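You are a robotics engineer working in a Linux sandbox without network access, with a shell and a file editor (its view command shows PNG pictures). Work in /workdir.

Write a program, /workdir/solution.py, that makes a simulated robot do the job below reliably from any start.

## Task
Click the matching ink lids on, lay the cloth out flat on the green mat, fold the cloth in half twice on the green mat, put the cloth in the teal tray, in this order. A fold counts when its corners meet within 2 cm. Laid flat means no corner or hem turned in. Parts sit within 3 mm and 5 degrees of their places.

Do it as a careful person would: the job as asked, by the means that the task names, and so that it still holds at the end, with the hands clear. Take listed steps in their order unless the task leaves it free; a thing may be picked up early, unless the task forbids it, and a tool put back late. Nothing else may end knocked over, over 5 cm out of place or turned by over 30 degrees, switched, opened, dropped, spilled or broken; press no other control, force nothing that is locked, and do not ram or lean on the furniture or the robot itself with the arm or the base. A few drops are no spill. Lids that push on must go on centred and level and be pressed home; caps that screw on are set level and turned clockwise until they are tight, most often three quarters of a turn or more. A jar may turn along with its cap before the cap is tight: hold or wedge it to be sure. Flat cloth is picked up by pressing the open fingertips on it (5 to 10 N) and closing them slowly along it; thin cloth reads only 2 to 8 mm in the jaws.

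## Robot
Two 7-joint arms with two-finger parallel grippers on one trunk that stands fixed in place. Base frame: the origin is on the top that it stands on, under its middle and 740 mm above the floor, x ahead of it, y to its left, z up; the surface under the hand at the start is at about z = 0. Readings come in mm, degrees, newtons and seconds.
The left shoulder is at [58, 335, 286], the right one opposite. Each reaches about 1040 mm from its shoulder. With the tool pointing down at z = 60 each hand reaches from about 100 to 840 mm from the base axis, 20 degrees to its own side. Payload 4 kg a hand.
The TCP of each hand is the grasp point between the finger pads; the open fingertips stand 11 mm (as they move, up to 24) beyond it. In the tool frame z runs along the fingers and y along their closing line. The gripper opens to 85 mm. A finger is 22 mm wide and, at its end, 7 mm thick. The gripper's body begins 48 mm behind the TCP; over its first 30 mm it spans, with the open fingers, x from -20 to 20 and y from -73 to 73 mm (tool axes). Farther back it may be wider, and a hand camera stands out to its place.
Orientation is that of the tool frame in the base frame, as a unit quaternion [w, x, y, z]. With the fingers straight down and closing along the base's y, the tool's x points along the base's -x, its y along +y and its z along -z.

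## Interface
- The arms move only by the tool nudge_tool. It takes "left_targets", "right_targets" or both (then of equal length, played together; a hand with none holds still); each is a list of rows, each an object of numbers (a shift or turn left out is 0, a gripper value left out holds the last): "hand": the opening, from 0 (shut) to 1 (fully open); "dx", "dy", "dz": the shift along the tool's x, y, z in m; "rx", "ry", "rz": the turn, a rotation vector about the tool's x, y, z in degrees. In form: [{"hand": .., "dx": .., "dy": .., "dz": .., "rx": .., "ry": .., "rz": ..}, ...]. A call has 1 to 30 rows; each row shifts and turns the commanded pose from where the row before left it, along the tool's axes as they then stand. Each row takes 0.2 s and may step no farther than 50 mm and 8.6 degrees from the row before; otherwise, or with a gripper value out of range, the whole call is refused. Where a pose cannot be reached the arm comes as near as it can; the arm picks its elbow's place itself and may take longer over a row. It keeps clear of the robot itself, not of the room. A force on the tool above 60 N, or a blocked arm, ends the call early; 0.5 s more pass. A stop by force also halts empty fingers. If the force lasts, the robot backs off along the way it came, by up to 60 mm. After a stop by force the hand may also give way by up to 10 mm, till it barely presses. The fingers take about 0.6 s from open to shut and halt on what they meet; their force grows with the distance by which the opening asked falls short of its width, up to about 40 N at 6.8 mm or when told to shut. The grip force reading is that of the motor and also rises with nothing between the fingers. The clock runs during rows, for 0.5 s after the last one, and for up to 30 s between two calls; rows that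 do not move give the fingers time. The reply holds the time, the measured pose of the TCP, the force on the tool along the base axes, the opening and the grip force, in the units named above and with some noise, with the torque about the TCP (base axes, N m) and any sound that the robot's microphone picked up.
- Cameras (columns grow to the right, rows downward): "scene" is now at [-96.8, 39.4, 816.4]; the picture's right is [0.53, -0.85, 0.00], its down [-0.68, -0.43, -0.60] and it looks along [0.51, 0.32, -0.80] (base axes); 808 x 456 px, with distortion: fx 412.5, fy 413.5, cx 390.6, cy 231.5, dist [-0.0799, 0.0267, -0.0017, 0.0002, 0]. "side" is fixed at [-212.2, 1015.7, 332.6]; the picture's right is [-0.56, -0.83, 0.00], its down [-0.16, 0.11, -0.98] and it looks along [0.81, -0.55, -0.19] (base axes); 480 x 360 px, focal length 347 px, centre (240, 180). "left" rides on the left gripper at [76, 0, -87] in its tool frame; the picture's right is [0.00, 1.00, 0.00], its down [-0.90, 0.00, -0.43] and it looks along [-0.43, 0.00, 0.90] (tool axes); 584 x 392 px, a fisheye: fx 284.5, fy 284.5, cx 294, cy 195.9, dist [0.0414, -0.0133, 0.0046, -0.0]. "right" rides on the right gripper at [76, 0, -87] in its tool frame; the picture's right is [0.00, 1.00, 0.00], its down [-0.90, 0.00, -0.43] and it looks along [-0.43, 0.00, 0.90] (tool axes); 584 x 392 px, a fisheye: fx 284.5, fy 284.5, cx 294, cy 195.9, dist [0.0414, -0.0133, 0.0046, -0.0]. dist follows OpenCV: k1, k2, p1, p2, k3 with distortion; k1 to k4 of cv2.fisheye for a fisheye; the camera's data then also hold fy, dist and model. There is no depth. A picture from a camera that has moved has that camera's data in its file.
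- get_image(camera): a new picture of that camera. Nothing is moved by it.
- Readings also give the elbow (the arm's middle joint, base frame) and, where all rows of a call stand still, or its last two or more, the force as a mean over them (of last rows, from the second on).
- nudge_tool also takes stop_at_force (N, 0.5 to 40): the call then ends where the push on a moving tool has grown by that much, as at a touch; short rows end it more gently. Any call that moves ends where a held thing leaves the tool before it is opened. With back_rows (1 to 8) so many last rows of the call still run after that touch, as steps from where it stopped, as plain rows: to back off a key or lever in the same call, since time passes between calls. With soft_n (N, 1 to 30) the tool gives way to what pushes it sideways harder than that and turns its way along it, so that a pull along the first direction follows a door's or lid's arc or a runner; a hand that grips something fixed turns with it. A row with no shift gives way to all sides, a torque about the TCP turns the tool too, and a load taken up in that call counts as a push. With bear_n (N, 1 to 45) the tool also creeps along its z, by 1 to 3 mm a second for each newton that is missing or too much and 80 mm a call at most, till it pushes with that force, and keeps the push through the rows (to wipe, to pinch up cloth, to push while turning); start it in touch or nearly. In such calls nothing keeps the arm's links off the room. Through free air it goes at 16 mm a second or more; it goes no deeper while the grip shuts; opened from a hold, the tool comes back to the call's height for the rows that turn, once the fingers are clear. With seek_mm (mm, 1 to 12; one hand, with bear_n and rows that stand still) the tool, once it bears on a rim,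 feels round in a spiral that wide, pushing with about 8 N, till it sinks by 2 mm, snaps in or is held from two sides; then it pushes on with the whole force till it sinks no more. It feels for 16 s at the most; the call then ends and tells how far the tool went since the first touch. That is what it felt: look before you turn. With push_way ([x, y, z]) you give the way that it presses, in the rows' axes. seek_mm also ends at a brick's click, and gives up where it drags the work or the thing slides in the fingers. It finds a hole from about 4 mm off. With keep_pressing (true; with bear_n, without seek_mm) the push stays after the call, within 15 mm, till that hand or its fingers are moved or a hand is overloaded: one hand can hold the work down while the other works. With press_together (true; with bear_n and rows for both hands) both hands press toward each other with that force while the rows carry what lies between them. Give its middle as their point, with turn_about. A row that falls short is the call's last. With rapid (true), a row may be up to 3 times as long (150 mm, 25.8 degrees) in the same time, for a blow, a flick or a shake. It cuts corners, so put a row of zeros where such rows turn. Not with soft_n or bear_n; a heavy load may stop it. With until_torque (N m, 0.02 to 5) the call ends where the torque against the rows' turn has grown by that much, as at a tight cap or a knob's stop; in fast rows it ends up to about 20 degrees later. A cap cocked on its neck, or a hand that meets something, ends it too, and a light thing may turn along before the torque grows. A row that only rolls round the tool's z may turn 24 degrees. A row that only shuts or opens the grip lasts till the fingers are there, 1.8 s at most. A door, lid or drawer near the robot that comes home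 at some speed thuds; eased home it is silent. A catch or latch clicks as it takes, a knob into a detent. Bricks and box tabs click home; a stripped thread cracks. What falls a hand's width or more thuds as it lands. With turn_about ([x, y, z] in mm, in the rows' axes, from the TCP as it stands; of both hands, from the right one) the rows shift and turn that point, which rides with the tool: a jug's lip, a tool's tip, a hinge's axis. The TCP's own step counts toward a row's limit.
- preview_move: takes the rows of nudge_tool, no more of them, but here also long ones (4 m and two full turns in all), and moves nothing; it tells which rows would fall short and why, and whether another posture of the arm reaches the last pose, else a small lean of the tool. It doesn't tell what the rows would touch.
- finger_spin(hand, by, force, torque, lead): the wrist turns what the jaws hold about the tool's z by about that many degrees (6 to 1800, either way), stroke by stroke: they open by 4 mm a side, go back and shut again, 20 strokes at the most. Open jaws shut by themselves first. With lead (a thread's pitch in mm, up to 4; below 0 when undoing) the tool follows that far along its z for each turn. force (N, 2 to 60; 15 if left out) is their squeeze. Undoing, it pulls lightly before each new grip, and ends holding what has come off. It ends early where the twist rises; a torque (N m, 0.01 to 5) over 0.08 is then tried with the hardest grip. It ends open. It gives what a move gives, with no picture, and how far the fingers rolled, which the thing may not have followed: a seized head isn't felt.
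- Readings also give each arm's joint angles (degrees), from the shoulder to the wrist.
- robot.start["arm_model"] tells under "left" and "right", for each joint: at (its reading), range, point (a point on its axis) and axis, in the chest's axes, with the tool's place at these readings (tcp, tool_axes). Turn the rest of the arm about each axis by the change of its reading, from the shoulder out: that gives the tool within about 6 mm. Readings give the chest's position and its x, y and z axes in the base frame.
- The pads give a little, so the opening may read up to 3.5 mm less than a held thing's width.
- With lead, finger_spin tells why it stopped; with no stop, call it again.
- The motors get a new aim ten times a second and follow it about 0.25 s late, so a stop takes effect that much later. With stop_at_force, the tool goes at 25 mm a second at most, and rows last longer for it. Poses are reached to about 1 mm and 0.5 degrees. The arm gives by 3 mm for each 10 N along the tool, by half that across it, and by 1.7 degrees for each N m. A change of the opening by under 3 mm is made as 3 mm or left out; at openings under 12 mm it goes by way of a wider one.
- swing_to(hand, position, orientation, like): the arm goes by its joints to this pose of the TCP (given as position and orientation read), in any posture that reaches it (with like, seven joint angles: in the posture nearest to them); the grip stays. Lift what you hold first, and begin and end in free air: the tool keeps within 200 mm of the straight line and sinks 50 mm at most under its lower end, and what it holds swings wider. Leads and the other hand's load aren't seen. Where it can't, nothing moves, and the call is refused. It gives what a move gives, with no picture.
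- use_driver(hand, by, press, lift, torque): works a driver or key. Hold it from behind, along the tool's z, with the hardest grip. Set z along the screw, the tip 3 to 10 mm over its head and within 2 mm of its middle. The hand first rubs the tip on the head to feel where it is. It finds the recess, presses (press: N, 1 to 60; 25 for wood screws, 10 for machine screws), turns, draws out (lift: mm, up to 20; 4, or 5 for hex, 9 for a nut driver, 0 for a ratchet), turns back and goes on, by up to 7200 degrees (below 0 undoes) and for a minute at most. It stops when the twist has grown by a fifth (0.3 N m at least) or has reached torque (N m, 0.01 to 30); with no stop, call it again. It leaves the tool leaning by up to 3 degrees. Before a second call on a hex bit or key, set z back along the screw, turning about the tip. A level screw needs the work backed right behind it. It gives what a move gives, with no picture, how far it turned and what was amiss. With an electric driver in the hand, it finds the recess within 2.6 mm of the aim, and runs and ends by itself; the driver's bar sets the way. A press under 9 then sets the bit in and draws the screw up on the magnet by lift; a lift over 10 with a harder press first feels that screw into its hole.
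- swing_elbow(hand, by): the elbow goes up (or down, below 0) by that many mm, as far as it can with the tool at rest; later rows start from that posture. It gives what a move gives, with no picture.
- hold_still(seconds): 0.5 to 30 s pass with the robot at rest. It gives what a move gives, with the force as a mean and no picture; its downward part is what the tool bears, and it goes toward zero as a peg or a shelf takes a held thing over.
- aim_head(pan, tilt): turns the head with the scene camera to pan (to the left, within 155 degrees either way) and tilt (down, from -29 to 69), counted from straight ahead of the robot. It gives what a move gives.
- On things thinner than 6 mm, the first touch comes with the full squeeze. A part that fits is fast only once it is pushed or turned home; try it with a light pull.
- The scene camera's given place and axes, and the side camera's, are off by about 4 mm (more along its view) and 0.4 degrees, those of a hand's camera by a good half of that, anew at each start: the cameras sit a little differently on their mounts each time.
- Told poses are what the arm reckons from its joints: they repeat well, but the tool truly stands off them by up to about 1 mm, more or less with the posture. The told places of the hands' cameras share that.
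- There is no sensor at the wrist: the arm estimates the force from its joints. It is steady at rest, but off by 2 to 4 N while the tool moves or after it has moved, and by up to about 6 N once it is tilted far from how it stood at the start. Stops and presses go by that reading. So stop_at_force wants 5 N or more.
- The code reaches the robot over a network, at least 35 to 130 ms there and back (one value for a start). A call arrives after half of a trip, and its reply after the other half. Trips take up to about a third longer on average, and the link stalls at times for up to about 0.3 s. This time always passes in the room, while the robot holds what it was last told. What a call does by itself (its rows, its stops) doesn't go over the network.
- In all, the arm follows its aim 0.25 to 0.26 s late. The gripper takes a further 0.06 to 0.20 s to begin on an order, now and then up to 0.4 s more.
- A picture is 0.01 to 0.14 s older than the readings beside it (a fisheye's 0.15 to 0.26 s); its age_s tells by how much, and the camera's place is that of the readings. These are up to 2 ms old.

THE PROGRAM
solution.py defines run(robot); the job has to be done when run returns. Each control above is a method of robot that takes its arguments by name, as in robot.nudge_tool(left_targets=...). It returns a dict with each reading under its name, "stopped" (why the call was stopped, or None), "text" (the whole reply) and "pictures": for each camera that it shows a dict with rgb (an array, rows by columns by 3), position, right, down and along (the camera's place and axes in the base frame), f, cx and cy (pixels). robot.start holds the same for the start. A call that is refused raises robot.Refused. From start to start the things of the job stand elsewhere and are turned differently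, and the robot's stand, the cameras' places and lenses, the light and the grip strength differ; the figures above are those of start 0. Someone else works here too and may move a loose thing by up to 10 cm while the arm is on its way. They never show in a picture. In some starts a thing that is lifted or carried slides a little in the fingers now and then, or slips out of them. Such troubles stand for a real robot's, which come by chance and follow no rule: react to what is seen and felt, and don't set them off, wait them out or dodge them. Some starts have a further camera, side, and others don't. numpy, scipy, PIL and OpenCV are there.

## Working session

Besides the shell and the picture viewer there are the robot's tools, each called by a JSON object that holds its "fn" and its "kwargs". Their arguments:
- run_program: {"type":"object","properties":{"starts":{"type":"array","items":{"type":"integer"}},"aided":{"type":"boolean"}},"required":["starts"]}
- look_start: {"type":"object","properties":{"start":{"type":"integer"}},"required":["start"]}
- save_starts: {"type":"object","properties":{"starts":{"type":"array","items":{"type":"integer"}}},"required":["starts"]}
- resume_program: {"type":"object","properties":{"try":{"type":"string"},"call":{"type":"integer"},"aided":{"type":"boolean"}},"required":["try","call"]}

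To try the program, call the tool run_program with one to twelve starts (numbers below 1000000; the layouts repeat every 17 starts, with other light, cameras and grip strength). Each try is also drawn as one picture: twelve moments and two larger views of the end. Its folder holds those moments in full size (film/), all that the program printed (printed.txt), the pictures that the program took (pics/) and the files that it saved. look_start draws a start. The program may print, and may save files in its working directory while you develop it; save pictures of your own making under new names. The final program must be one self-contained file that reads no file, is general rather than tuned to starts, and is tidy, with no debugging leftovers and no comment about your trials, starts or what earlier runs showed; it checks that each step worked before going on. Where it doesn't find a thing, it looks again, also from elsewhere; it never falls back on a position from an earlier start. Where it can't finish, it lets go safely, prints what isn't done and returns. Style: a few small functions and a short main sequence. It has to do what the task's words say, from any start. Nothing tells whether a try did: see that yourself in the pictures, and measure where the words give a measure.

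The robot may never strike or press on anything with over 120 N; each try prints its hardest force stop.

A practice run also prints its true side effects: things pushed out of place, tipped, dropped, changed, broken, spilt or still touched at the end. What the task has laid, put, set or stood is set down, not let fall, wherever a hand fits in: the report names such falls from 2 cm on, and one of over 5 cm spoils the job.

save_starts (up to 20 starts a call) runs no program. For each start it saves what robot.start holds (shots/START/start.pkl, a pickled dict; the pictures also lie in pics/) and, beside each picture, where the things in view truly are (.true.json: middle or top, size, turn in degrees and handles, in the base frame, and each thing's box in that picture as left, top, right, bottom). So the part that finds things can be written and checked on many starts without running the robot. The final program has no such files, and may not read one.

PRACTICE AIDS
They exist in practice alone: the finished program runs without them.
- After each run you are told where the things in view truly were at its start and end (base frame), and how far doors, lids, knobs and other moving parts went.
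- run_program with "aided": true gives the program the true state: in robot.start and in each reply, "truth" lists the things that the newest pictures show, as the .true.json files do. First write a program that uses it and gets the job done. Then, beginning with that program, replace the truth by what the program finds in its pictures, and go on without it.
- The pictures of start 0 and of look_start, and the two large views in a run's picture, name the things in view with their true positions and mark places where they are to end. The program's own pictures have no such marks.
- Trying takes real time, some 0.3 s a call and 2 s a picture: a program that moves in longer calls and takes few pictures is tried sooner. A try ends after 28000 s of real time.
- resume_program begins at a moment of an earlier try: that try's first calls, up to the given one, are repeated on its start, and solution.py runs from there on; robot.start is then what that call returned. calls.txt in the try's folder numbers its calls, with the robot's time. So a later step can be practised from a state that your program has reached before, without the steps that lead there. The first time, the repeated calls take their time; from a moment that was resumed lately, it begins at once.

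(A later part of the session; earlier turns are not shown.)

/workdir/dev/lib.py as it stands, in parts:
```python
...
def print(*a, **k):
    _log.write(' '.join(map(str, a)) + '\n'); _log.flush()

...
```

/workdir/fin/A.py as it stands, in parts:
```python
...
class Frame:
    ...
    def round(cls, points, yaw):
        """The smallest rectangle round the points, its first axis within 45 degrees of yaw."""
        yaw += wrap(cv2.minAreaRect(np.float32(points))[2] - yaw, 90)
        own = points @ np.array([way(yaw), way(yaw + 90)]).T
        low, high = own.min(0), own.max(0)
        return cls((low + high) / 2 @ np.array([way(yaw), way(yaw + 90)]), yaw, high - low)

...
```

```bash
cd /workdir; python3 - <<'E'
import glob,re,numpy as np
for d in sorted(glob.glob('runs/126_start*')+glob.glob('runs/128_start*')+glob.glob('runs/130_start*')):
    Ls=open(d+'/log.txt').read().split('\n')
    for i,l in enumerate(Ls):
        if l.startswith('PEEK over') and '[[' in l:
            seg=Ls[i:i+22]; j=[k for k,x in enumerate(seg) if x.startswith('PEEK left')][0]
            K=lambda x: np.array(eval(re.search(r'\[\[.*?\]\]',x).group(0)))
            pk=[x for x in seg if x.startswith('STAGE PACKET')]
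            a,b=K(l),K(seg[j]); c=K(pk[0]) if pk else b
            top=np.argsort(-a[:,2])[:2]; low=np.argsort(-a[:,2])[2:]
            w=[re.search(r' w=(\S+) gf=(\S+)',x).groups() for x in [Ls[i-2]]+seg[:j] if ' gf=' in x]
            g=[x for x in Ls[i-12:i] if x.startswith('GRIP')]
            base=a[low].mean(0)
            print(d[5:],g[-1][5:19],w,'over',(a[top]-base).round().astype(int).tolist(),'left',(b[top]-base).round().astype(int).tolist(),'low',(b[low].mean(0)-base).round()[:2],'end',(c[top]-base).round().astype(int).tolist())
E
awk '{printf "%s:%s%s ", $1,$2,($4=="get_image"?"P":($4=="nudge_tool"?"":"S"))}' runs/131_start80/calls.txt | grep -o ' 18[0-9]:.* 222:'; echo;  awk '{printf "%s:%s%s ", $1,$2,($4=="get_image"?"P":($4=="nudge_tool"?"":"S"))}' runs/131_start81/calls.txt | grep -o ' 25[5-9]:.* 285:'
```

```text
126_start17 2.4 depth 13.7 [('2.4', '27.8'), ('19.5', '0.1'), ('19.5', '0.1')] over [[-4, 19, 26], [4, 9, 9]] left [[-6, 14, 1], [0, 8, 2]] low [0. 0.] end [[-6, 14, 0], [0, 8, 2]]
126_start17 2.9 depth 12.1 [('2.9', '27.8'), ('19.5', '0.1'), ('19.5', '0.1')] over [[-42, 74, 34], [-34, 50, 11]] left [[-46, 70, 22], [-34, 50, 9]] low [0. 0.] end [[-46, 70, 22], [-34, 50, 9]]
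126_start18 2.8 depth 18.4 [('2.8', '20.4'), ('19.6', '0.0'), ('19.6', '0.1')] over [[-8, 16, 22], [-6, 18, 18]] left [[-10, 14, 8], [-8, 13, 8]] low [-0.  0.] end [[-12, 16, 10], [-10, 13, 8]]
126_start18 2.8 depth 13.4 [('2.8', '19.0'), ('19.6', '0.0'), ('19.6', '0.0')] over [[-40, 50, 13], [-40, 52, 11]] left [[-40, 53, -2], [-38, 40, 12]] low [0. 0.] end [[-40, 53, -2], [-38, 40, 12]]
126_start19 2.4 depth 15.7 [('2.4', '42.5'), ('19.5', '0.1'), ('19.5', '0.1')] over [[6, 0, 26], [28, 2, 2]] left [[2, 0, 16], [28, 2, 2]] low [0. 0.] end [[4, 0, 6], [26, 14, 2]]
126_start21 2.4 depth 14.6 [('2.4', '39.0'), ('19.6', '0.2'), ('19.6', '0.2')] over [[-10, 22, 31], [-3, 12, 9]] left [[-14, 16, 5], [-12, 12, 4]] low [0. 0.] end [[-15, 18, 4], [-12, 12, 3]]
126_start25 2.8 depth 14.7 [('2.8', '23.8'), ('19.5', '0.0'), ('19.5', '0.1')] over [[2, 12, 12], [0, 14, 10]] left [[-6, 14, 4], [-4, 12, 4]] low [0. 0.] end [[-6, 12, 4], [-4, 10, 4]]
126_start27 2.3 depth 14.3 [('2.3', '35.9'), ('19.5', '0.1'), ('19.5', '0.0')] over [[-2, 15, 14], [36, 17, 8]] left [[0, 13, 10], [34, 14, 6]] low [0. 0.] end [[-6, 14, 4], [32, 14, 2]]
126_start29 2.5 depth 15.3 [('2.5', '26.6'), ('19.6', '0.1'), ('19.6', '0.1')] over [[-24, 87, 25], [12, 70, 2]] left [[-42, 89, -1], [8, 61, 3]] low [0. 0.] end [[-42, 89, -1], [8, 61, 3]]
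126_start31 3.0 depth 17.6 [('3.0', '24.9'), ('19.6', '0.1'), ('19.6', '0.1')] over [[34, 4, 23], [6, -2, 14]] left [[34, -2, 8], [4, -2, 0]] low [0. 0.] end [[34, -2, 8], [4, 0, -1]]
126_start32 2.3 depth 16.2 [('2.3', '38.7'), ('19.5', '0.1'), ('19.5', '0.0')] over [[6, 6, 28], [8, 1, 6]] left [[4, 3, 6], [6, 1, 2]] low [0. 0.] end [[2, 3, 6], [6, 1, 2]]
128_start48 2.9 depth 23 [('2.9', '29.8'), ('20.0', '0.0'), ('19.5', '0.0')] over [[12, 45, 24], [17, -7, 10]] left [[5, -7, 20], [9, -9, 6]] low [ 0. -1.] end [[3, -7, 8], [2, -9, 0]]
128_start49 2.4 depth 23 [('2.4', '42.6'), ('20.4', '0.0'), ('20.4', '0.1')] over [[4, 16, 23], [14, 0, 18]] left [[7, 8, 21], [10, -4, 9]] low [0. 0.] end [[5, 6, 19], [9, -4, 9]]
128_start50 2.9 depth 22.9 [('2.9', '22.1'), ('19.6', '0.0'), ('19.6', '0.1')] over [[-2, 3, 23], [4, 1, 13]] left [[-6, 0, 6], [-2, -3, 1]] low [0. 0.] end [[-6, 0, 5], [-2, -3, 0]]
128_start51 2.8 depth 21.3 [('2.8', '21.8'), ('19.6', '0.1'), ('19.6', '0.1')] over [[6, 0, 30], [24, -2, 18]] left [[6, -12, -1], [22, -14, -3]] low [-0.  0.] end [[6, -12, -1], [20, -14, -2]]
128_start52 2.3 depth 14.8 [('2.3', '32.2'), ('19.6', '0.0'), ('19.6', '0.2')] over [[10, 16, 34], [8, 4, 18]] left [[4, -4, 14], [8, -2, 10]] low [-0. -0.] end [[4, -4, 14], [8, -2, 10]]
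128_start53 2.5 depth 17.6 [('2.5', '31.2'), ('19.6', '0.2'), ('19.6', '0.0')] over [[6, 28, 33], [2, 0, 14]] left [[2, 8, 15], [2, -6, 4]] low [ 0. -2.] end [[0, 8, 15], [2, -6, 4]]
128_start55 2.4 depth 15.7 [('2.4', '41.2'), ('20.4', '0.0'), ('20.4', '0.0')] over [[3, 2, 21], [6, 4, 18]] left [[1, -2, 10], [5, -4, 11]] low [ 0. -1.] end [[0, 0, 9], [4, -4, 10]]
128_start56 2.4 depth 19.1 [('2.7', '28.5'), ('19.7', '0.0'), ('19.7', '0.1')] over [[12, 5, 26], [-1, 0, 26]] left [[13, -9, 10], [-2, -6, 5]] low [-0.  0.] end [[13, -9, 8], [-3, -7, 4]]
128_start60 2.4 depth 17.6 [('2.4', '39.0'), ('20.4', '0.1'), ('20.4', '0.0')] over [[2, 10, 14], [5, 6, 12]] left [[0, 4, 4], [3, -2, 4]] low [ 0. -4.] end [[0, 4, 4], [2, 0, 3]]
128_start61 2.9 depth 15.7 [('2.9', '20.8'), ('19.5', '0.1'), ('19.5', '0.1')] over [[4, 20, 26], [4, 6, 13]] left [[2, 8, 11], [0, 4, 8]] low [0. 0.] end [[2, 8, 11], [0, 4, 8]]
128_start62 2.3 depth 23 [('2.3', '32.0'), ('19.7', '0.0'), ('19.7', '0.1')] over [[7, 11, 22], [10, 10, 15]] left [[2, 5, 6], [8, 2, 6]] low [-1.  0.] end [[1, 6, 6], [7, 2, 6]]
130_start57 2.3 depth 18.4 [('2.9', '22.1'), ('19.6', '0.0'), ('19.6', '0.0')] over [[5, 7, 18], [10, 9, 18]] left [[3, 5, 12], [8, 4, 10]] low [ 0. -0.] end [[2, 5, 10], [6, 4, 10]]
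130_start58 2.4 depth 19.5 [('2.4', '27.6'), ('19.6', '0.0'), ('19.6', '0.0')] over [[8, 6, 33], [9, 10, 24]] left [[3, -2, 12], [5, 0, 10]] low [0. 0.] end [[2, -4, 8], [2, 0, 6]]
130_start64 2.3 depth 23 [('2.9', '35.8'), ('19.5', '0.1'), ('19.5', '0.0')] over [[12, 6, 31], [20, 20, 18]] left [[4, -10, 3], [16, 2, 7]] low [ 0. -0.] end [[2, -10, 1], [18, 4, 6]]
130_start65 2.3 depth 16.5 [('2.3', '24.3'), ('19.6', '0.2'), ('19.6', '0.1')] over [[6, 8, 22], [8, 2, 8]] left [[2, 6, 8], [2, 0, 2]] low [0. 0.] end [[-2, 8, 10], [0, 2, 2]]
130_start67 2.8 depth 23 [('2.8', '25.1'), ('19.6', '0.0'), ('19.6', '0.1')] over [[2, 12, 24], [8, 2, 10]] left [[-1, 8, 11], [4, 0, 2]] low [ 0. -0.] end [[-2, 8, 8], [1, 0, 2]]
130_start68 2.4 depth 23 [('2.4', '41.7'), ('19.6', '0.1'), ('19.6', '0.0')] over [[4, 6, 22], [8, 6, 8]] left [[2, -2, 4], [2, -4, 2]] low [ 0. -4.] end [[0, -2, 4], [2, -4, 2]]
130_start69 2.3 depth 20.2 [('2.3', '34.2'), ('19.7', '0.0'), ('19.7', '0.0')] over [[0, 6, 18], [4, 4, 4]] left [[-4, 4, 4], [-2, 4, 2]] low [-0.  0.] end [[-4, 6, 2], [-2, 4, 2]]
130_start70 2.8 depth 21.8 [('2.8', '20.8'), ('19.6', '0.0'), ('19.6', '0.0')] over [[6, 5, 24], [12, 1, 8]] left [[4, 0, 4], [6, -1, 2]] low [0. 0.] end [[2, 1, 4], [4, -1, 2]]
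130_start72 2.5 depth 15.2 [('2.5', '33.7'), ('19.6', '0.0'), ('19.6', '0.1')] over [[38, 34, 38], [18, -6, 8]] left [[6, -12, 8], [14, -9, 2]] low [-0.  0.] end [[8, -13, 8], [14, -9, 2]]
 180:384.9 181:385.8 182:387.4S 183:389.0 184:389.0P 185:390.9 186:390.9P 187:393.4 188:395.2 189:402.4 190:403.3 191:405.1 192:407.9 193:412.7 194:413.6 195:415.5 196:419.4 197:420.2 198:421.5 199:424.1 200:424.1P 201:425.4 202:425.4P 203:428.1 204:430.0 205:438.5 206:439.5 207:441.0 208:444.5 209:446.4 210:450.4 211:451.3 212:454.0 213:457.3 214:458.0 215:460.6 216:463.3 217:463.4P 218:464.9 219:464.9P 220:468.1 221:469.6 222:

 255:541.0 256:542.0 257:543.6S 258:545.2 259:545.3P 260:547.2 261:547.3P 262:549.8 263:551.2 264:558.6 265:559.6 266:561.4 267:564.2 268:569.0 269:570.0 270:572.1 271:575.2 272:576.0 273:577.4 274:580.0 275:580.1P 276:582.8 277:584.2 278:592.8 279:593.8 280:595.2 281:598.0 282:599.8 283:603.8 284:604.8 285:
```

```bash
cd /workdir; wc -l fin/solution.py; cmp fin/solution.py solution.py; grep -n "^def \|^class \|^[A-Z_]* *=" fin/solution.py
```

```text
1424 fin/solution.py
15:SHOULDER = {L: np.array([58., 335., 286.]), R: np.array([58., -335., 286.])}
16:WRIST_BACK = 310            # from the TCP to the wrist, mm
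18:REACH = (256, 720)          # usable distance of the wrist from the shoulder, mm
19:FINGERTIP = 24              # how far the shut fingertips stand beyond the TCP, mm
22:class Trouble(Exception):
26:class Misfold(Trouble):
32:def unit(v):
36:def way(degrees):
40:def heading(v):
44:def wrap(angle, period=360):
48:def gap(a, b):
52:def outward(hand, xy):
56:def attitude(yaw, tilt, roll=0.0):
61:def pose(xy, z, yaw, tilt=0.0, roll=0.0, beyond=FINGERTIP):
67:def wrist(hand, p):
72:def elbow_circle(w):
78:def reaches(hand, p):
85:def unwound(hand, p):
91:def kept_in_reach(hand, p):
99:def row(a, b, opening):
109:class Arms:
231:HUES = {'red': (-28, 28, 0.28), 'green': (-143, -100, 0.12), 'blue': (115, 185, 0.12),
235:def project(picture, points):
255:class View:
312:def rectangle(centre, yaw, length, width):
319:COLOURS = ('red', 'green', 'blue')
320:LID = ((39, 0), (39, 16))                    # outlines as squares: side and height, mm
321:PAD = ((39, 10), (39, 17), (29, 25.5))
322:LID_ON_PAD = ((39, 10), (39, 33))
323:BLOCK = (190, 56)
324:PAD_PITCH = 65
325:PAD_RISE = 17                                # a seated lid is this much higher than a lying one
328:class Ink:
347:def colour_spots(view, colour):
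356:def row_misfit(spots):
363:def ink_things(picture, z=17):
376:def fit_square(picture, colour, near, shape):
399:def find_ink(arms, colour=None, cameras=('scene', L)):
414:def raised(p, z):
418:def lid_pose(xy, rise, yaw, tilt):
423:def lid_grasp(ink, colour, xy, yaws):
438:def close_look(arms, colour, shape, xy, yaw, tilt):
450:def upside_down(picture, xy, z):
457:def pick_lid(arms, ink, colour):
480:def holds_lid(arms):
484:def carry_lid(arms, xy, yaw, tilt):
492:def press_lid(arms, xy, yaw, tilt):
508:def set_lid_aside(arms, ink, mat, colour, tilt):
518:def turn_over(arms, xy, yaw):
531:def put_lid_on(arms, mat, colour, cameras):
552:def let_go_of_lid(arms):
557:def put_lids_on(arms, mat):
573:class Frame:
599:def green_thing(picture, near, z, sides):
610:def cloth_mask(view, mat):
630:class Cloth:
677:CAMERA = (76, 0, -87)                        # a hand's camera, in the tool frame
678:PARKED = pose((330, -200), 220, 20)          # where the right hand waits
679:CLOTH = np.array([277., 316.])               # the cloth's sides, mm
682:def look_down(arms, xy, yaw, height):
695:def find_green(arms, name, near, z, sides):
707:def find_cloth(arms, mat, near, height=470, z=4):
724:def find_block(arms, near):
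735:def move_block(arms, block, goal):
758:def clear_mat(arms, mat, block, cloth):
768:PRESS = {L: 9, R: 14}                        # how far the fingertips are aimed into what they press on, mm
769:RELEASE = 60                                 # the opening that undoes a pinch, mm
770:PATIENCE = 850                               # when the last go at spreading the cloth may begin, s
771:WALL = -325                                  # the hands stay to the left of this, in the mat's axes
774:def sink(opening):
779:def over(hand, xy, z, yaw, tilt=0, roll=0):
785:def turned_to(xy, z, turn, opening):
792:def leaning(xy, z, yaw):
802:def held(hand, xy, z, bar, splay=0, lean=0, opening=0):
812:class Grip:
829:def pinch(arms, grips):
839:def holds_cloth(arms, grips):
843:def unpinch(arms, grips):
852:def let_go(arms, hands, opening):
857:def drag(arms, mat, strokes):
870:def mind_the_time(arms):
875:def off_block(xy, yaw, block):
882:def facing(cloth, mat, ends):
889:def clear_grip(mat, block, hand, xy, yaw, tilt):
903:def spread(arms, mat, block, ends, out, span, finish=None):
938:def trail(arms, mat, block, cloth, tip, inset):
953:def open_out(arms, mat, block, cloth):
972:def best_side(cloth, mat, last):
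985:def flat_frame(cloth, mat):
999:def lies_flat(cloth, frame):
1005:def lengthwise(frame):
1010:def place_for(frame, mat):
1015:def in_place(cloth, mat):
1020:def slide(arms, mat, cloth, frame, b):
1033:def brush(arms, corner, inward, far):
1040:def smooth(arms, mat, cloth):
1073:def way_to_mend(cloth, mat):
1088:def next_hold(cloth, mat, last):
1105:def lay_flat(arms, mat, block, cloth, folded):
1130:JUT = 20.5                                   # how far the strip's end is to jut over the table's edge, mm
1131:HOLD = 64                                    # how far from the strip's hems that end is taken, mm
1132:BITES = ((21, 1.8), (22, 1.0), (24, 1.8), (26, 2.6), (24, 1.0), (28, 1.4), (24, 1.8), (24, 1.0))   # from the crease, thickness
1135:def fold_first(arms, mat, cloth):
1152:def on_crease(xy, z, bar, opening=0):
1157:def take_crease(arms, xy, bar, thickness):
1169:def leave_crease(arms):
1175:def tow_to_edge(arms, mat, strip, edge, bite, thickness):
1191:def edgewise(xy, z, bar, splay, lean, opening):
1201:def feel_edge(arms, mat):
1219:class End:
1236:def take_end(arms, end):
1251:def fold_second(arms, end):
1267:def pat(arms, xy, yaw):
1275:def is_rectangle(cloth, size, tolerance):
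1284:def as_strip(cloth, mat, size):
1293:def rucked(cloth, strip, mat, edge):
1301:def corners_meet(cloth, strip):
1310:def fold_twice(arms, mat, edge, cloth):
1339:def way_into_tray(tray, hitch, ahead, packet):
1353:def tow(arms, stages):
1362:def put_in_tray(arms, mat, packet):
1385:def fold_and_stow(arms, mat, block):
1401:def stand_back(arms):
1410:def run(robot):
```

```bash
cd /workdir; sed -n 700,1060p fin/solution.py
```

```text
            rough = green_thing(picture or arms.look('scene'), near, z, sides)
            close = rough and green_thing(look_down(arms, rough.middle, rough.yaw, 450), rough.middle, z, sides)
            if close:
                return close
    raise Trouble(f'the {name} cannot be found')


def find_cloth(arms, mat, near, height=470, z=4):
    """Look for the cloth near a place, then elsewhere, till it is seen whole."""
    for xy in (near, mat.middle, mat.at(-300, -130), mat.at(0, -230), mat.at(-500, -100), mat.at(280, 0)):
        for _ in range(2):
            view = View(look_down(arms, xy, mat.yaw, height), xy, 300, z, 1.5)
            mask = cloth_mask(view, mat)
            if mask is None:
                break
            cloth = Cloth(view, mask)
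            if cloth.whole and gap(cloth.middle, xy) < 120:
                return cloth
            xy, height = cloth.middle, 500
    raise Trouble('the cloth cannot be found')


# ---------------------------------------------------------------- the block of ink pads

def find_block(arms, near):
    for aside in (0, 60, -60):
        ink = ink_things(look_down(arms, near + aside * way(135), 45, 400), LID_ON_PAD[1][1])
        if not ink:
            arms.go(L, pose((400, 560), 300, 45))
            ink = ink_things(arms.look('scene'), LID_ON_PAD[1][1])
        if ink:
            return Frame(ink.middle, ink.yaw, BLOCK)
    raise Trouble('the block of ink pads cannot be found')


def move_block(arms, block, goal):
    """Take the block by its long sides and set it down with its middle at goal, turned as it was."""
    for _ in range(4):
        yaw = 20 + wrap(block.yaw - 20, 180)
        tilt = min(over(L, xy, 0, yaw)[4] for xy in (block.middle, goal))
        at = lambda xy, z, opening: (over(L, xy, z - sink(opening), yaw, tilt), opening)
        arms.go(L, at(block.middle, 70, 85))
        if arms.go(L, at(block.middle, 40, 85)) and arms.go(L, at(block.middle, 4, 85), step=5, stop_at_force=10):
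            arms.go(L, at(block.middle, 3, 58), at(block.middle, 3, 58))
            arms.go(L, (arms.aim[L], 0))
            held = arms.aim[L]
            shift = np.r_[goal - block.middle, 0, 0, 0, 0]
            if abs(arms.opening(L) - BLOCK[1]) < 6:
                arms.go(L, held + [0, 0, 8, 0, 0, 0], held + shift + [0, 0, 8, 0, 0, 0], step=20)
                arms.go(L, raised(arms.aim[L] - [0, 0, 11, 0, 0, 0], 0), step=2, stop_at_force=10)
        arms.go(L, (arms.aim[L], 85))
        arms.go(L, raised(arms.aim[L], 100))
        block = find_block(arms, goal)
        if gap(block.middle, goal) < 12:
            return block
    raise Trouble('the block of ink pads could not be moved')


def clear_mat(arms, mat, block, cloth):
    """If the block stands on the mat, set it beside it; returns where the block is then."""
    if mat.outside(rectangle(block.middle, block.yaw, *BLOCK)).min() > 5:
        return block
    spots = [mat.at(-mat.size[0] / 2 - a, b) for a in (125, 165) for b in (80, 110, 50)]
    return move_block(arms, block, max(spots, key=lambda xy: min(Frame(xy, block.yaw, BLOCK).outside(cloth.outline).min(), 50)))


# ---------------------------------------------------------------- handling cloth

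PRESS = {L: 9, R: 14}                        # how far the fingertips are aimed into what they press on, mm
RELEASE = 60                                 # the opening that undoes a pinch, mm
PATIENCE = 850                               # when the last go at spreading the cloth may begin, s
WALL = -325                                  # the hands stay to the left of this, in the mat's axes


def sink(opening):
    """How much higher the fingertips stand when open than when shut."""
    return 13 * (opening / 85) ** 2.4


def over(hand, xy, z, yaw, tilt=0, roll=0):
    """The pose with the shut fingertips' lowest edge at xy, z, as near that tilt as the arm reaches."""
    poses = (pose(xy, z + 11 * abs(np.sin(np.radians(t))), yaw, t, roll) for t in sorted(range(-60, 75), key=lambda t: abs(t - tilt)))
    return next((p for p in poses if reaches(hand, p)), pose(xy, z, yaw, 30))


def turned_to(xy, z, turn, opening):
    """The pose of a tool so turned that has the lowest corner of its fingertips at xy, z."""
    low = np.abs(turn.as_matrix()[2, :2]) @ (11, opening / 2 + 6)
    yaw, pitch, roll = turn.as_euler('ZYX', degrees=True)
    return pose(xy, z + low - sink(opening), yaw, -pitch, wrap(roll - 180))


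def leaning(xy, z, yaw):
    """The goal with the left fingertips at xy, z, the tool leaning away from the shoulder as far as the reach asks."""
    axis = np.r_[way(outward(L, xy) - 90), 0]
    for lean in range(80):
        p = turned_to(xy, z, Rotation.from_rotvec(axis * lean, degrees=True) * attitude(yaw, 0), 0)
        if np.linalg.norm(wrist(L, p)) <= REACH[1]:
            break
    return {L: p}


def held(hand, xy, z, bar, splay=0, lean=0, opening=0):
    """The goal with the fingertips' lowest corner at xy, z: tilted along the bar, then leant about it as the reach asks."""
    for angle in sorted(range(-70, 70), key=lambda angle: abs(angle - lean)) + [lean]:
        turn = Rotation.from_rotvec(np.r_[way(bar), 0] * -angle, degrees=True) * attitude(bar, splay)
        p = turned_to(xy, z, turn, opening)
        if reaches(hand, p):
            break
    return p, opening


class Grip:
    """The fingertips of one hand on the cloth: where they meet, with which yaw and tilt, and from which opening."""

    def __init__(self, hand, xy, yaw, tilt=0, opening=50, floor=2):
        self.hand, self.xy, self.yaw, self.opening, self.floor = hand, xy, yaw, opening, floor
        self.tilt = over(hand, xy, floor - 15, yaw, tilt)[4]
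        self.press = np.interp(gap(xy, SHOULDER[hand][:2]), (450, 750), (6, PRESS[hand]))

    def at(self, z, opening=0, shift=0, roll=0):
        """The goal that has the fingertips so high above the floor, and shifted so far."""
        return over(self.hand, self.xy + shift, self.floor + z - sink(opening), self.yaw, self.tilt, roll), opening

    def closing(self, share, z=None):
        """The goal with this share of the opening left, pressing unless a height is given."""
        return self.at(z or -self.press, share * self.opening if share > 0.25 else 0)


def pinch(arms, grips):
    """Press the open fingertips on the cloth and close them along it; true if all hands hold cloth."""
    at = lambda share, z=None: {g.hand: g.closing(share, z) for g in grips}
    if arms.halted(at(1, 110), at(1, 50)) or arms.halted(at(1, 25), at(1, 8), at(1, -2), at(1), step=26):
        return False
    arms.insist(*map(at, np.linspace(0.9, 0.2, 8)))
    arms.squeeze(*at(0))
    return holds_cloth(arms, grips)


def holds_cloth(arms, grips):
    return all(1 < arms.opening(g.hand) < 20 for g in grips)


def unpinch(arms, grips):
    """Undo a pinch: press down, open the fingertips along the cloth and lift them."""
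    stages = [{g.hand: g.closing(share) for g in grips} for share in np.linspace(0.3, 1, 8)]
    if not arms.halted({g.hand: g.closing(0) for g in grips}, step=15):
        arms.insist(stages[0])
        arms.move(*stages[1:])
    let_go(arms, [g.hand for g in grips], grips[0].opening)


def let_go(arms, hands, opening):
    arms.insist({hand: (arms.aim[hand], opening) for hand in hands})
    arms.insist({hand: raised(arms.aim[hand], 130) for hand in hands}, step=30)


def drag(arms, mat, strokes):
    """Slide the cloth under the shut fingertips, held as upright as the reach allows; each stroke is a start and a shift."""
    def at(share, z):
        places = {hand: start + share * shift for hand, (start, shift) in strokes.items()}
        return {hand: (over(hand, xy, z + 2 * (mat.outside(xy) < 5) - (hand == R), outward(hand, xy)), 0) for hand, xy in places.items()}

    if not (arms.halted(at(0, 110), at(0, 45)) or arms.halted(at(0, 8), at(0, -1.5), step=20)):
        arms.move(*(at(share, -1.5) for share in (0.25, 0.5, 0.75, 1)), step=10)
    arms.insist({hand: raised(arms.aim[hand], 80) for hand in strokes})


# ---------------------------------------------------------------- laying the cloth out

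def mind_the_time(arms):
    if arms.reading['time_s'] > PATIENCE:
        raise Trouble('the cloth will not lie flat in good time')


def off_block(xy, yaw, block):
    """The place nearest xy at which the open fingers don't touch the block."""
    while block.outside(rectangle(xy, yaw, 22, 66)).min() < 6:
        xy = xy + 2 * unit(xy - block.at(np.clip(block.own(xy)[0], -80, 80), 0))
    return xy


def facing(cloth, mat, ends):
    """The way that a side of the cloth faces, as the nearest of the mat's own axes."""
    out = way(heading(ends[1] - ends[0]) + 90)
    a, b = mat.axes @ out * np.sign(out @ (np.mean(ends, 0) - cloth.middle))
    return np.array([np.sign(a), 0] if abs(a) > abs(b) else [0, np.sign(b)])


def clear_grip(mat, block, hand, xy, yaw, tilt):
    """A grip near xy that keeps the fingers off the block, the hand's body above it, and the wrist off the wall."""
    a, b = mat.own(off_block(xy, yaw, block))
    xy = mat.at(a, max(b, WALL))
    tilt = min(tilt, max(0, int(a + 600) // 6)) if hand == R else tilt
    yaw = outward(hand, xy) + np.clip(wrap(yaw - outward(hand, xy)), -125, 125)
    for turn in np.linspace(0, wrap(outward(hand, xy) - yaw), 20):
        grip = Grip(hand, xy, yaw + turn, tilt, 46, 2 * (mat.outside(xy) < 0))
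        p = grip.at(0)[0]
        if reaches(hand, p) and mat.own((wrist(hand, p) + SHOULDER[hand])[:2])[1] > WALL - 1 and grip.tilt < 46:
            break
    return grip


def spread(arms, mat, block, ends, out, span, finish=None):
    """Take the cloth at the ends of a side, let it hang and draw it out flat the way that side faces.

    A side that runs along the mat is drawn across the mat; one that runs across it, along the free table beside it.
    """
    along = np.abs(out[::-1])
    ends = dict(zip((R, L), sorted(ends, key=lambda xy: mat.own(xy) @ (along + (0, 0.3)))))
    turn = wrap(heading(ends[L] - ends[R]) - heading(along @ mat.axes))
    lane = np.clip(mat.own(rectangle(block.middle, block.yaw, *BLOCK))[:, 1].min() - 175, -180, -140)
    finish = finish or {(0, 1): (span / 2 - 145, 165), (0, -1): (span / 2 - 145, -190), (-1, 0): (-520, lane), (1, 0): (-230, lane)}[tuple(out)]
    place = lambda hand, back, span: mat.at(*(finish - back * out + (1 if hand == L else -1) * span / 2 * along))
    yaws = {R: mat.yaw + 18 * (out[1] > 0), L: mat.yaw + 45 * along[1]}
    tilts = {hand: over(hand, place(hand, 0, span), -10, yaws[hand], 15 * along[0])[4] for hand in yaws}
    grips = [clear_grip(mat, block, hand, xy, (yaws[L] if hand == L else mat.yaw) + turn, min(tilts[hand], 25)) for hand, xy in ends.items()]
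    hang = lambda back, z, span: {hand: over(hand, place(hand, back, span), z, yaws[hand], tilts[hand]) for hand in yaws}
    if not pinch(arms, grips):
        let_go(arms, yaws, 50)
        return False
    slack = min(max(gap(*ends.values()), 170), span)
    apart = (slack - gap(*ends.values())) / 2 * unit(ends[L] - ends[R])
    arms.move({g.hand: g.at(130, 0, apart if g.hand == L else -apart) for g in grips}, step=35)
    if not holds_cloth(arms, grips):
        arms.insist({g.hand: g.at(15) for g in grips}, step=25)
        let_go(arms, yaws, 50)
        return False
    run_up = 410 if out[1] > 0 else 320
    arms.insist(hang(200, 325, slack), hang(run_up, 325, slack), step=35)
    if not arms.move(hang(run_up, 325, span), step=4, stop_at_force=13):
        span = gap(arms.tip(L), arms.tip(R)) - 12
    arms.raise_elbows()
    arms.insist(hang(run_up - 20, 270, span), hang(run_up - 230, 55, span), hang(0, 12, span), step=30)
    unpinch(arms, [Grip(hand, place(hand, 0, span), yaws[hand], tilts[hand], RELEASE, 2 * (out[1] > 0)) for hand in yaws])
    return True


def trail(arms, mat, block, cloth, tip, inset):
    """Lift the top layer by a tip and trail the cloth down the free table; what trails last is a true corner."""
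    xy, yaw = cloth.within(tip, inset), mat.yaw - 60
    hang = lambda a, z: {L: over(L, mat.at(a, -190), z, yaw)}
    grip = clear_grip(mat, block, L, xy, yaw + wrap(heading(xy - tip) + 90 - yaw, 180), 0)
    grip.opening = 40
    if not (pinch(arms, [grip]) and arms.insist({L: raised(arms.aim[L], 150)}, step=25) and holds_cloth(arms, [grip])):
        let_go(arms, [L], 50)
        return find_cloth(arms, mat, cloth.middle)
    arms.insist({L: raised(arms.aim[L], 250)}, hang(-20, 430), step=35)
    arms.insist(hang(-400, 60), hang(-540, 12), step=35)
    unpinch(arms, [Grip(L, mat.at(-540, -190), yaw, 0, RELEASE, 0)])
    return find_cloth(arms, mat, mat.at(-370, -190), 500)


def open_out(arms, mat, block, cloth):
    """Bring out the two ends of a hem, however the cloth is folded; returns the cloth and how to take it next.

    Trailed from a corner, the cloth ends in the opposite one; stretched between these two, it lies as a triangle.
    """
    extreme = lambda a, b: cloth.outline[(mat.own(cloth.outline) @ (a, b)).argmax()]
    for tries in range(8):
        mind_the_time(arms)
        tip = extreme(-1, -1) if mat.outside(cloth.middle) < 0 else extreme(0, 1) if tries % 4 == 3 else extreme(1, 0)
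        cloth = trail(arms, mat, block, cloth, tip, (36, 26, 20)[tries % 3])
        if mat.own(extreme(-1, 0))[0] < -500 and gap(extreme(-1, 0), extreme(1, 0)) > 305:
            spread(arms, mat, block, [cloth.within(extreme(a, 0), 22) for a in (-1, 1)], np.array([0, -1]), 380, (-370, -265))
            cloth = find_cloth(arms, mat, mat.at(-370, -200), 500)
            side = extreme(-1, 0), extreme(-0.35, 1)
            if gap(*side) > 200 and cloth.area > 0.36 * CLOTH.prod():
                return cloth, ([cloth.within(end, 20) for end in side], np.array([-1, 0]), CLOTH[int(gap(*side) > 295)] - 42)
    return cloth, next_hold(cloth, mat, np.zeros(2))


def best_side(cloth, mat, last):
    """The side to take next: with square corners, in reach, and not the one that was just held."""
    corners = cloth.corners()

    def merit(ends):
        out = facing(cloth, mat, ends)
        reach = gap(ends, SHOULDER[R][:2]).min() < 935 and mat.own(ends)[:, 1].min() > WALL - 30
        worth = sum(map(cloth.squareness, ends)) + 0.15 * abs(out[1]) - 0.3 * (out @ last > 0) + 2 * reach
        return worth

    return max((corners[[i - 1, i]] for i in range(4)), key=merit)


def flat_frame(cloth, mat):
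    """The rectangle that the cloth would cover if its straight hems stayed where they are."""
    def misfit(p):
        outside = Frame(p[:2], p[2], size).outside(cloth.outline[::3])
        return np.sum(np.maximum(outside - 2, 0) / 3 - 1 / (1 + (outside / 4) ** 2))

    around = Frame.round(cloth.outline, mat.yaw)
    size = CLOTH if around.size[0] < 296 else CLOTH[::-1]
    fits = [optimize.minimize(misfit, np.r_[around.at(*(size - around.size) / 2 * sign), around.yaw], method='Powell')
            for sign in product((-1, 1), repeat=2)]
    best = min(fits, key=lambda fit: fit.fun).x
    return Frame(best[:2], best[2], size)


def lies_flat(cloth, frame):
    """Whether the outline follows the flat cloth's all the way round."""
    outside = frame.outside(cloth.outline)
    return outside.min() > -9.5 and outside.max() < 15


def lengthwise(frame):
    """Whether the cloth's long sides run along the mat; for folding, they have to run across it."""
    return frame.size[0] > frame.size[1]


def place_for(frame, mat):
    """Where on the mat the flat cloth belongs: at its near right corner, which both hands reach best."""
    return Frame(mat.at(*(frame.size - mat.size) / 2 + (22, 20)), mat.yaw, frame.size)


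def in_place(cloth, mat):
    own = mat.own(cloth.corners())
    return mat.outside(cloth.outline).max() < -5 and np.sort(own[:, 0])[1] < -145


def slide(arms, mat, cloth, frame, b):
    """Pull the cloth by its left or right hem till its middle is at b; what is tucked under behind rolls out."""
    side = 1 if b > mat.own(frame.middle)[1] else -1
    goal = Frame(mat.at(mat.own(place_for(frame, mat).middle)[0], b), mat.yaw, frame.size)
    own, strokes = frame.own(cloth.outline), {}
    for hand, end in ((R, -1), (L, 1)):
        cornered = gap(own, frame.size / 2 * (end, side)).min() < 12
        a, hem = own[np.argmax(side * own[:, 1] - 3 * np.abs(end * own[:, 0] - frame.size[0] / 2 + (25 if cornered else 65)))]
        start = frame.at(a, hem - side * 18)
        strokes[hand] = (start, goal.at(a, side * (frame.size[1] / 2 - 18)) - start)
    drag(arms, mat, strokes)


def brush(arms, corner, inward, far):
    """Stroke outwards over a corner, from so far within it, and press its tip down."""
    at = lambda far, z: (over(L, corner + far * inward, z, outward(L, corner)), 0)
    arms.go(L, raised(arms.aim[L], 70), at(far, 50))
    arms.go(L, *([at(far, 7), at(22, 6)] if far > 40 else [at(far, 28)]), at(9, 1), at(9, 50), step=14)


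def smooth(arms, mat, cloth):
    """Slide the cloth off the mat and back on either side, so that the mat's edges turn out tucked hems.

    Returns the cloth, and whether it lies flat in its place.
    """
    patted = brushed = False
    for done in range(9):
        if cloth.area < 0.62 * CLOTH.prod() or mat.outside(cloth.middle) > 0:
            break
        frame = flat_frame(cloth, mat)
        flat, on_left = lies_flat(cloth, frame), mat.own(cloth.outline)[:, 1].max() > mat.size[1] / 2 - 8
        if lengthwise(frame) and not on_left and (flat or (done and cloth.area > 0.9 * CLOTH.prod())):
            break
        ready = flat and in_place(cloth, mat) and not lengthwise(frame)
        beyond = (mat.size[1] - frame.size[1]) / 2 + 54
        if ready and patted:
            return cloth, True
        patted = ready
        if ready or (done > 3 and not (flat or on_left or brushed)):
            brushed = brushed or not ready
            for corner in rectangle(frame.middle, frame.yaw, *frame.size):
```

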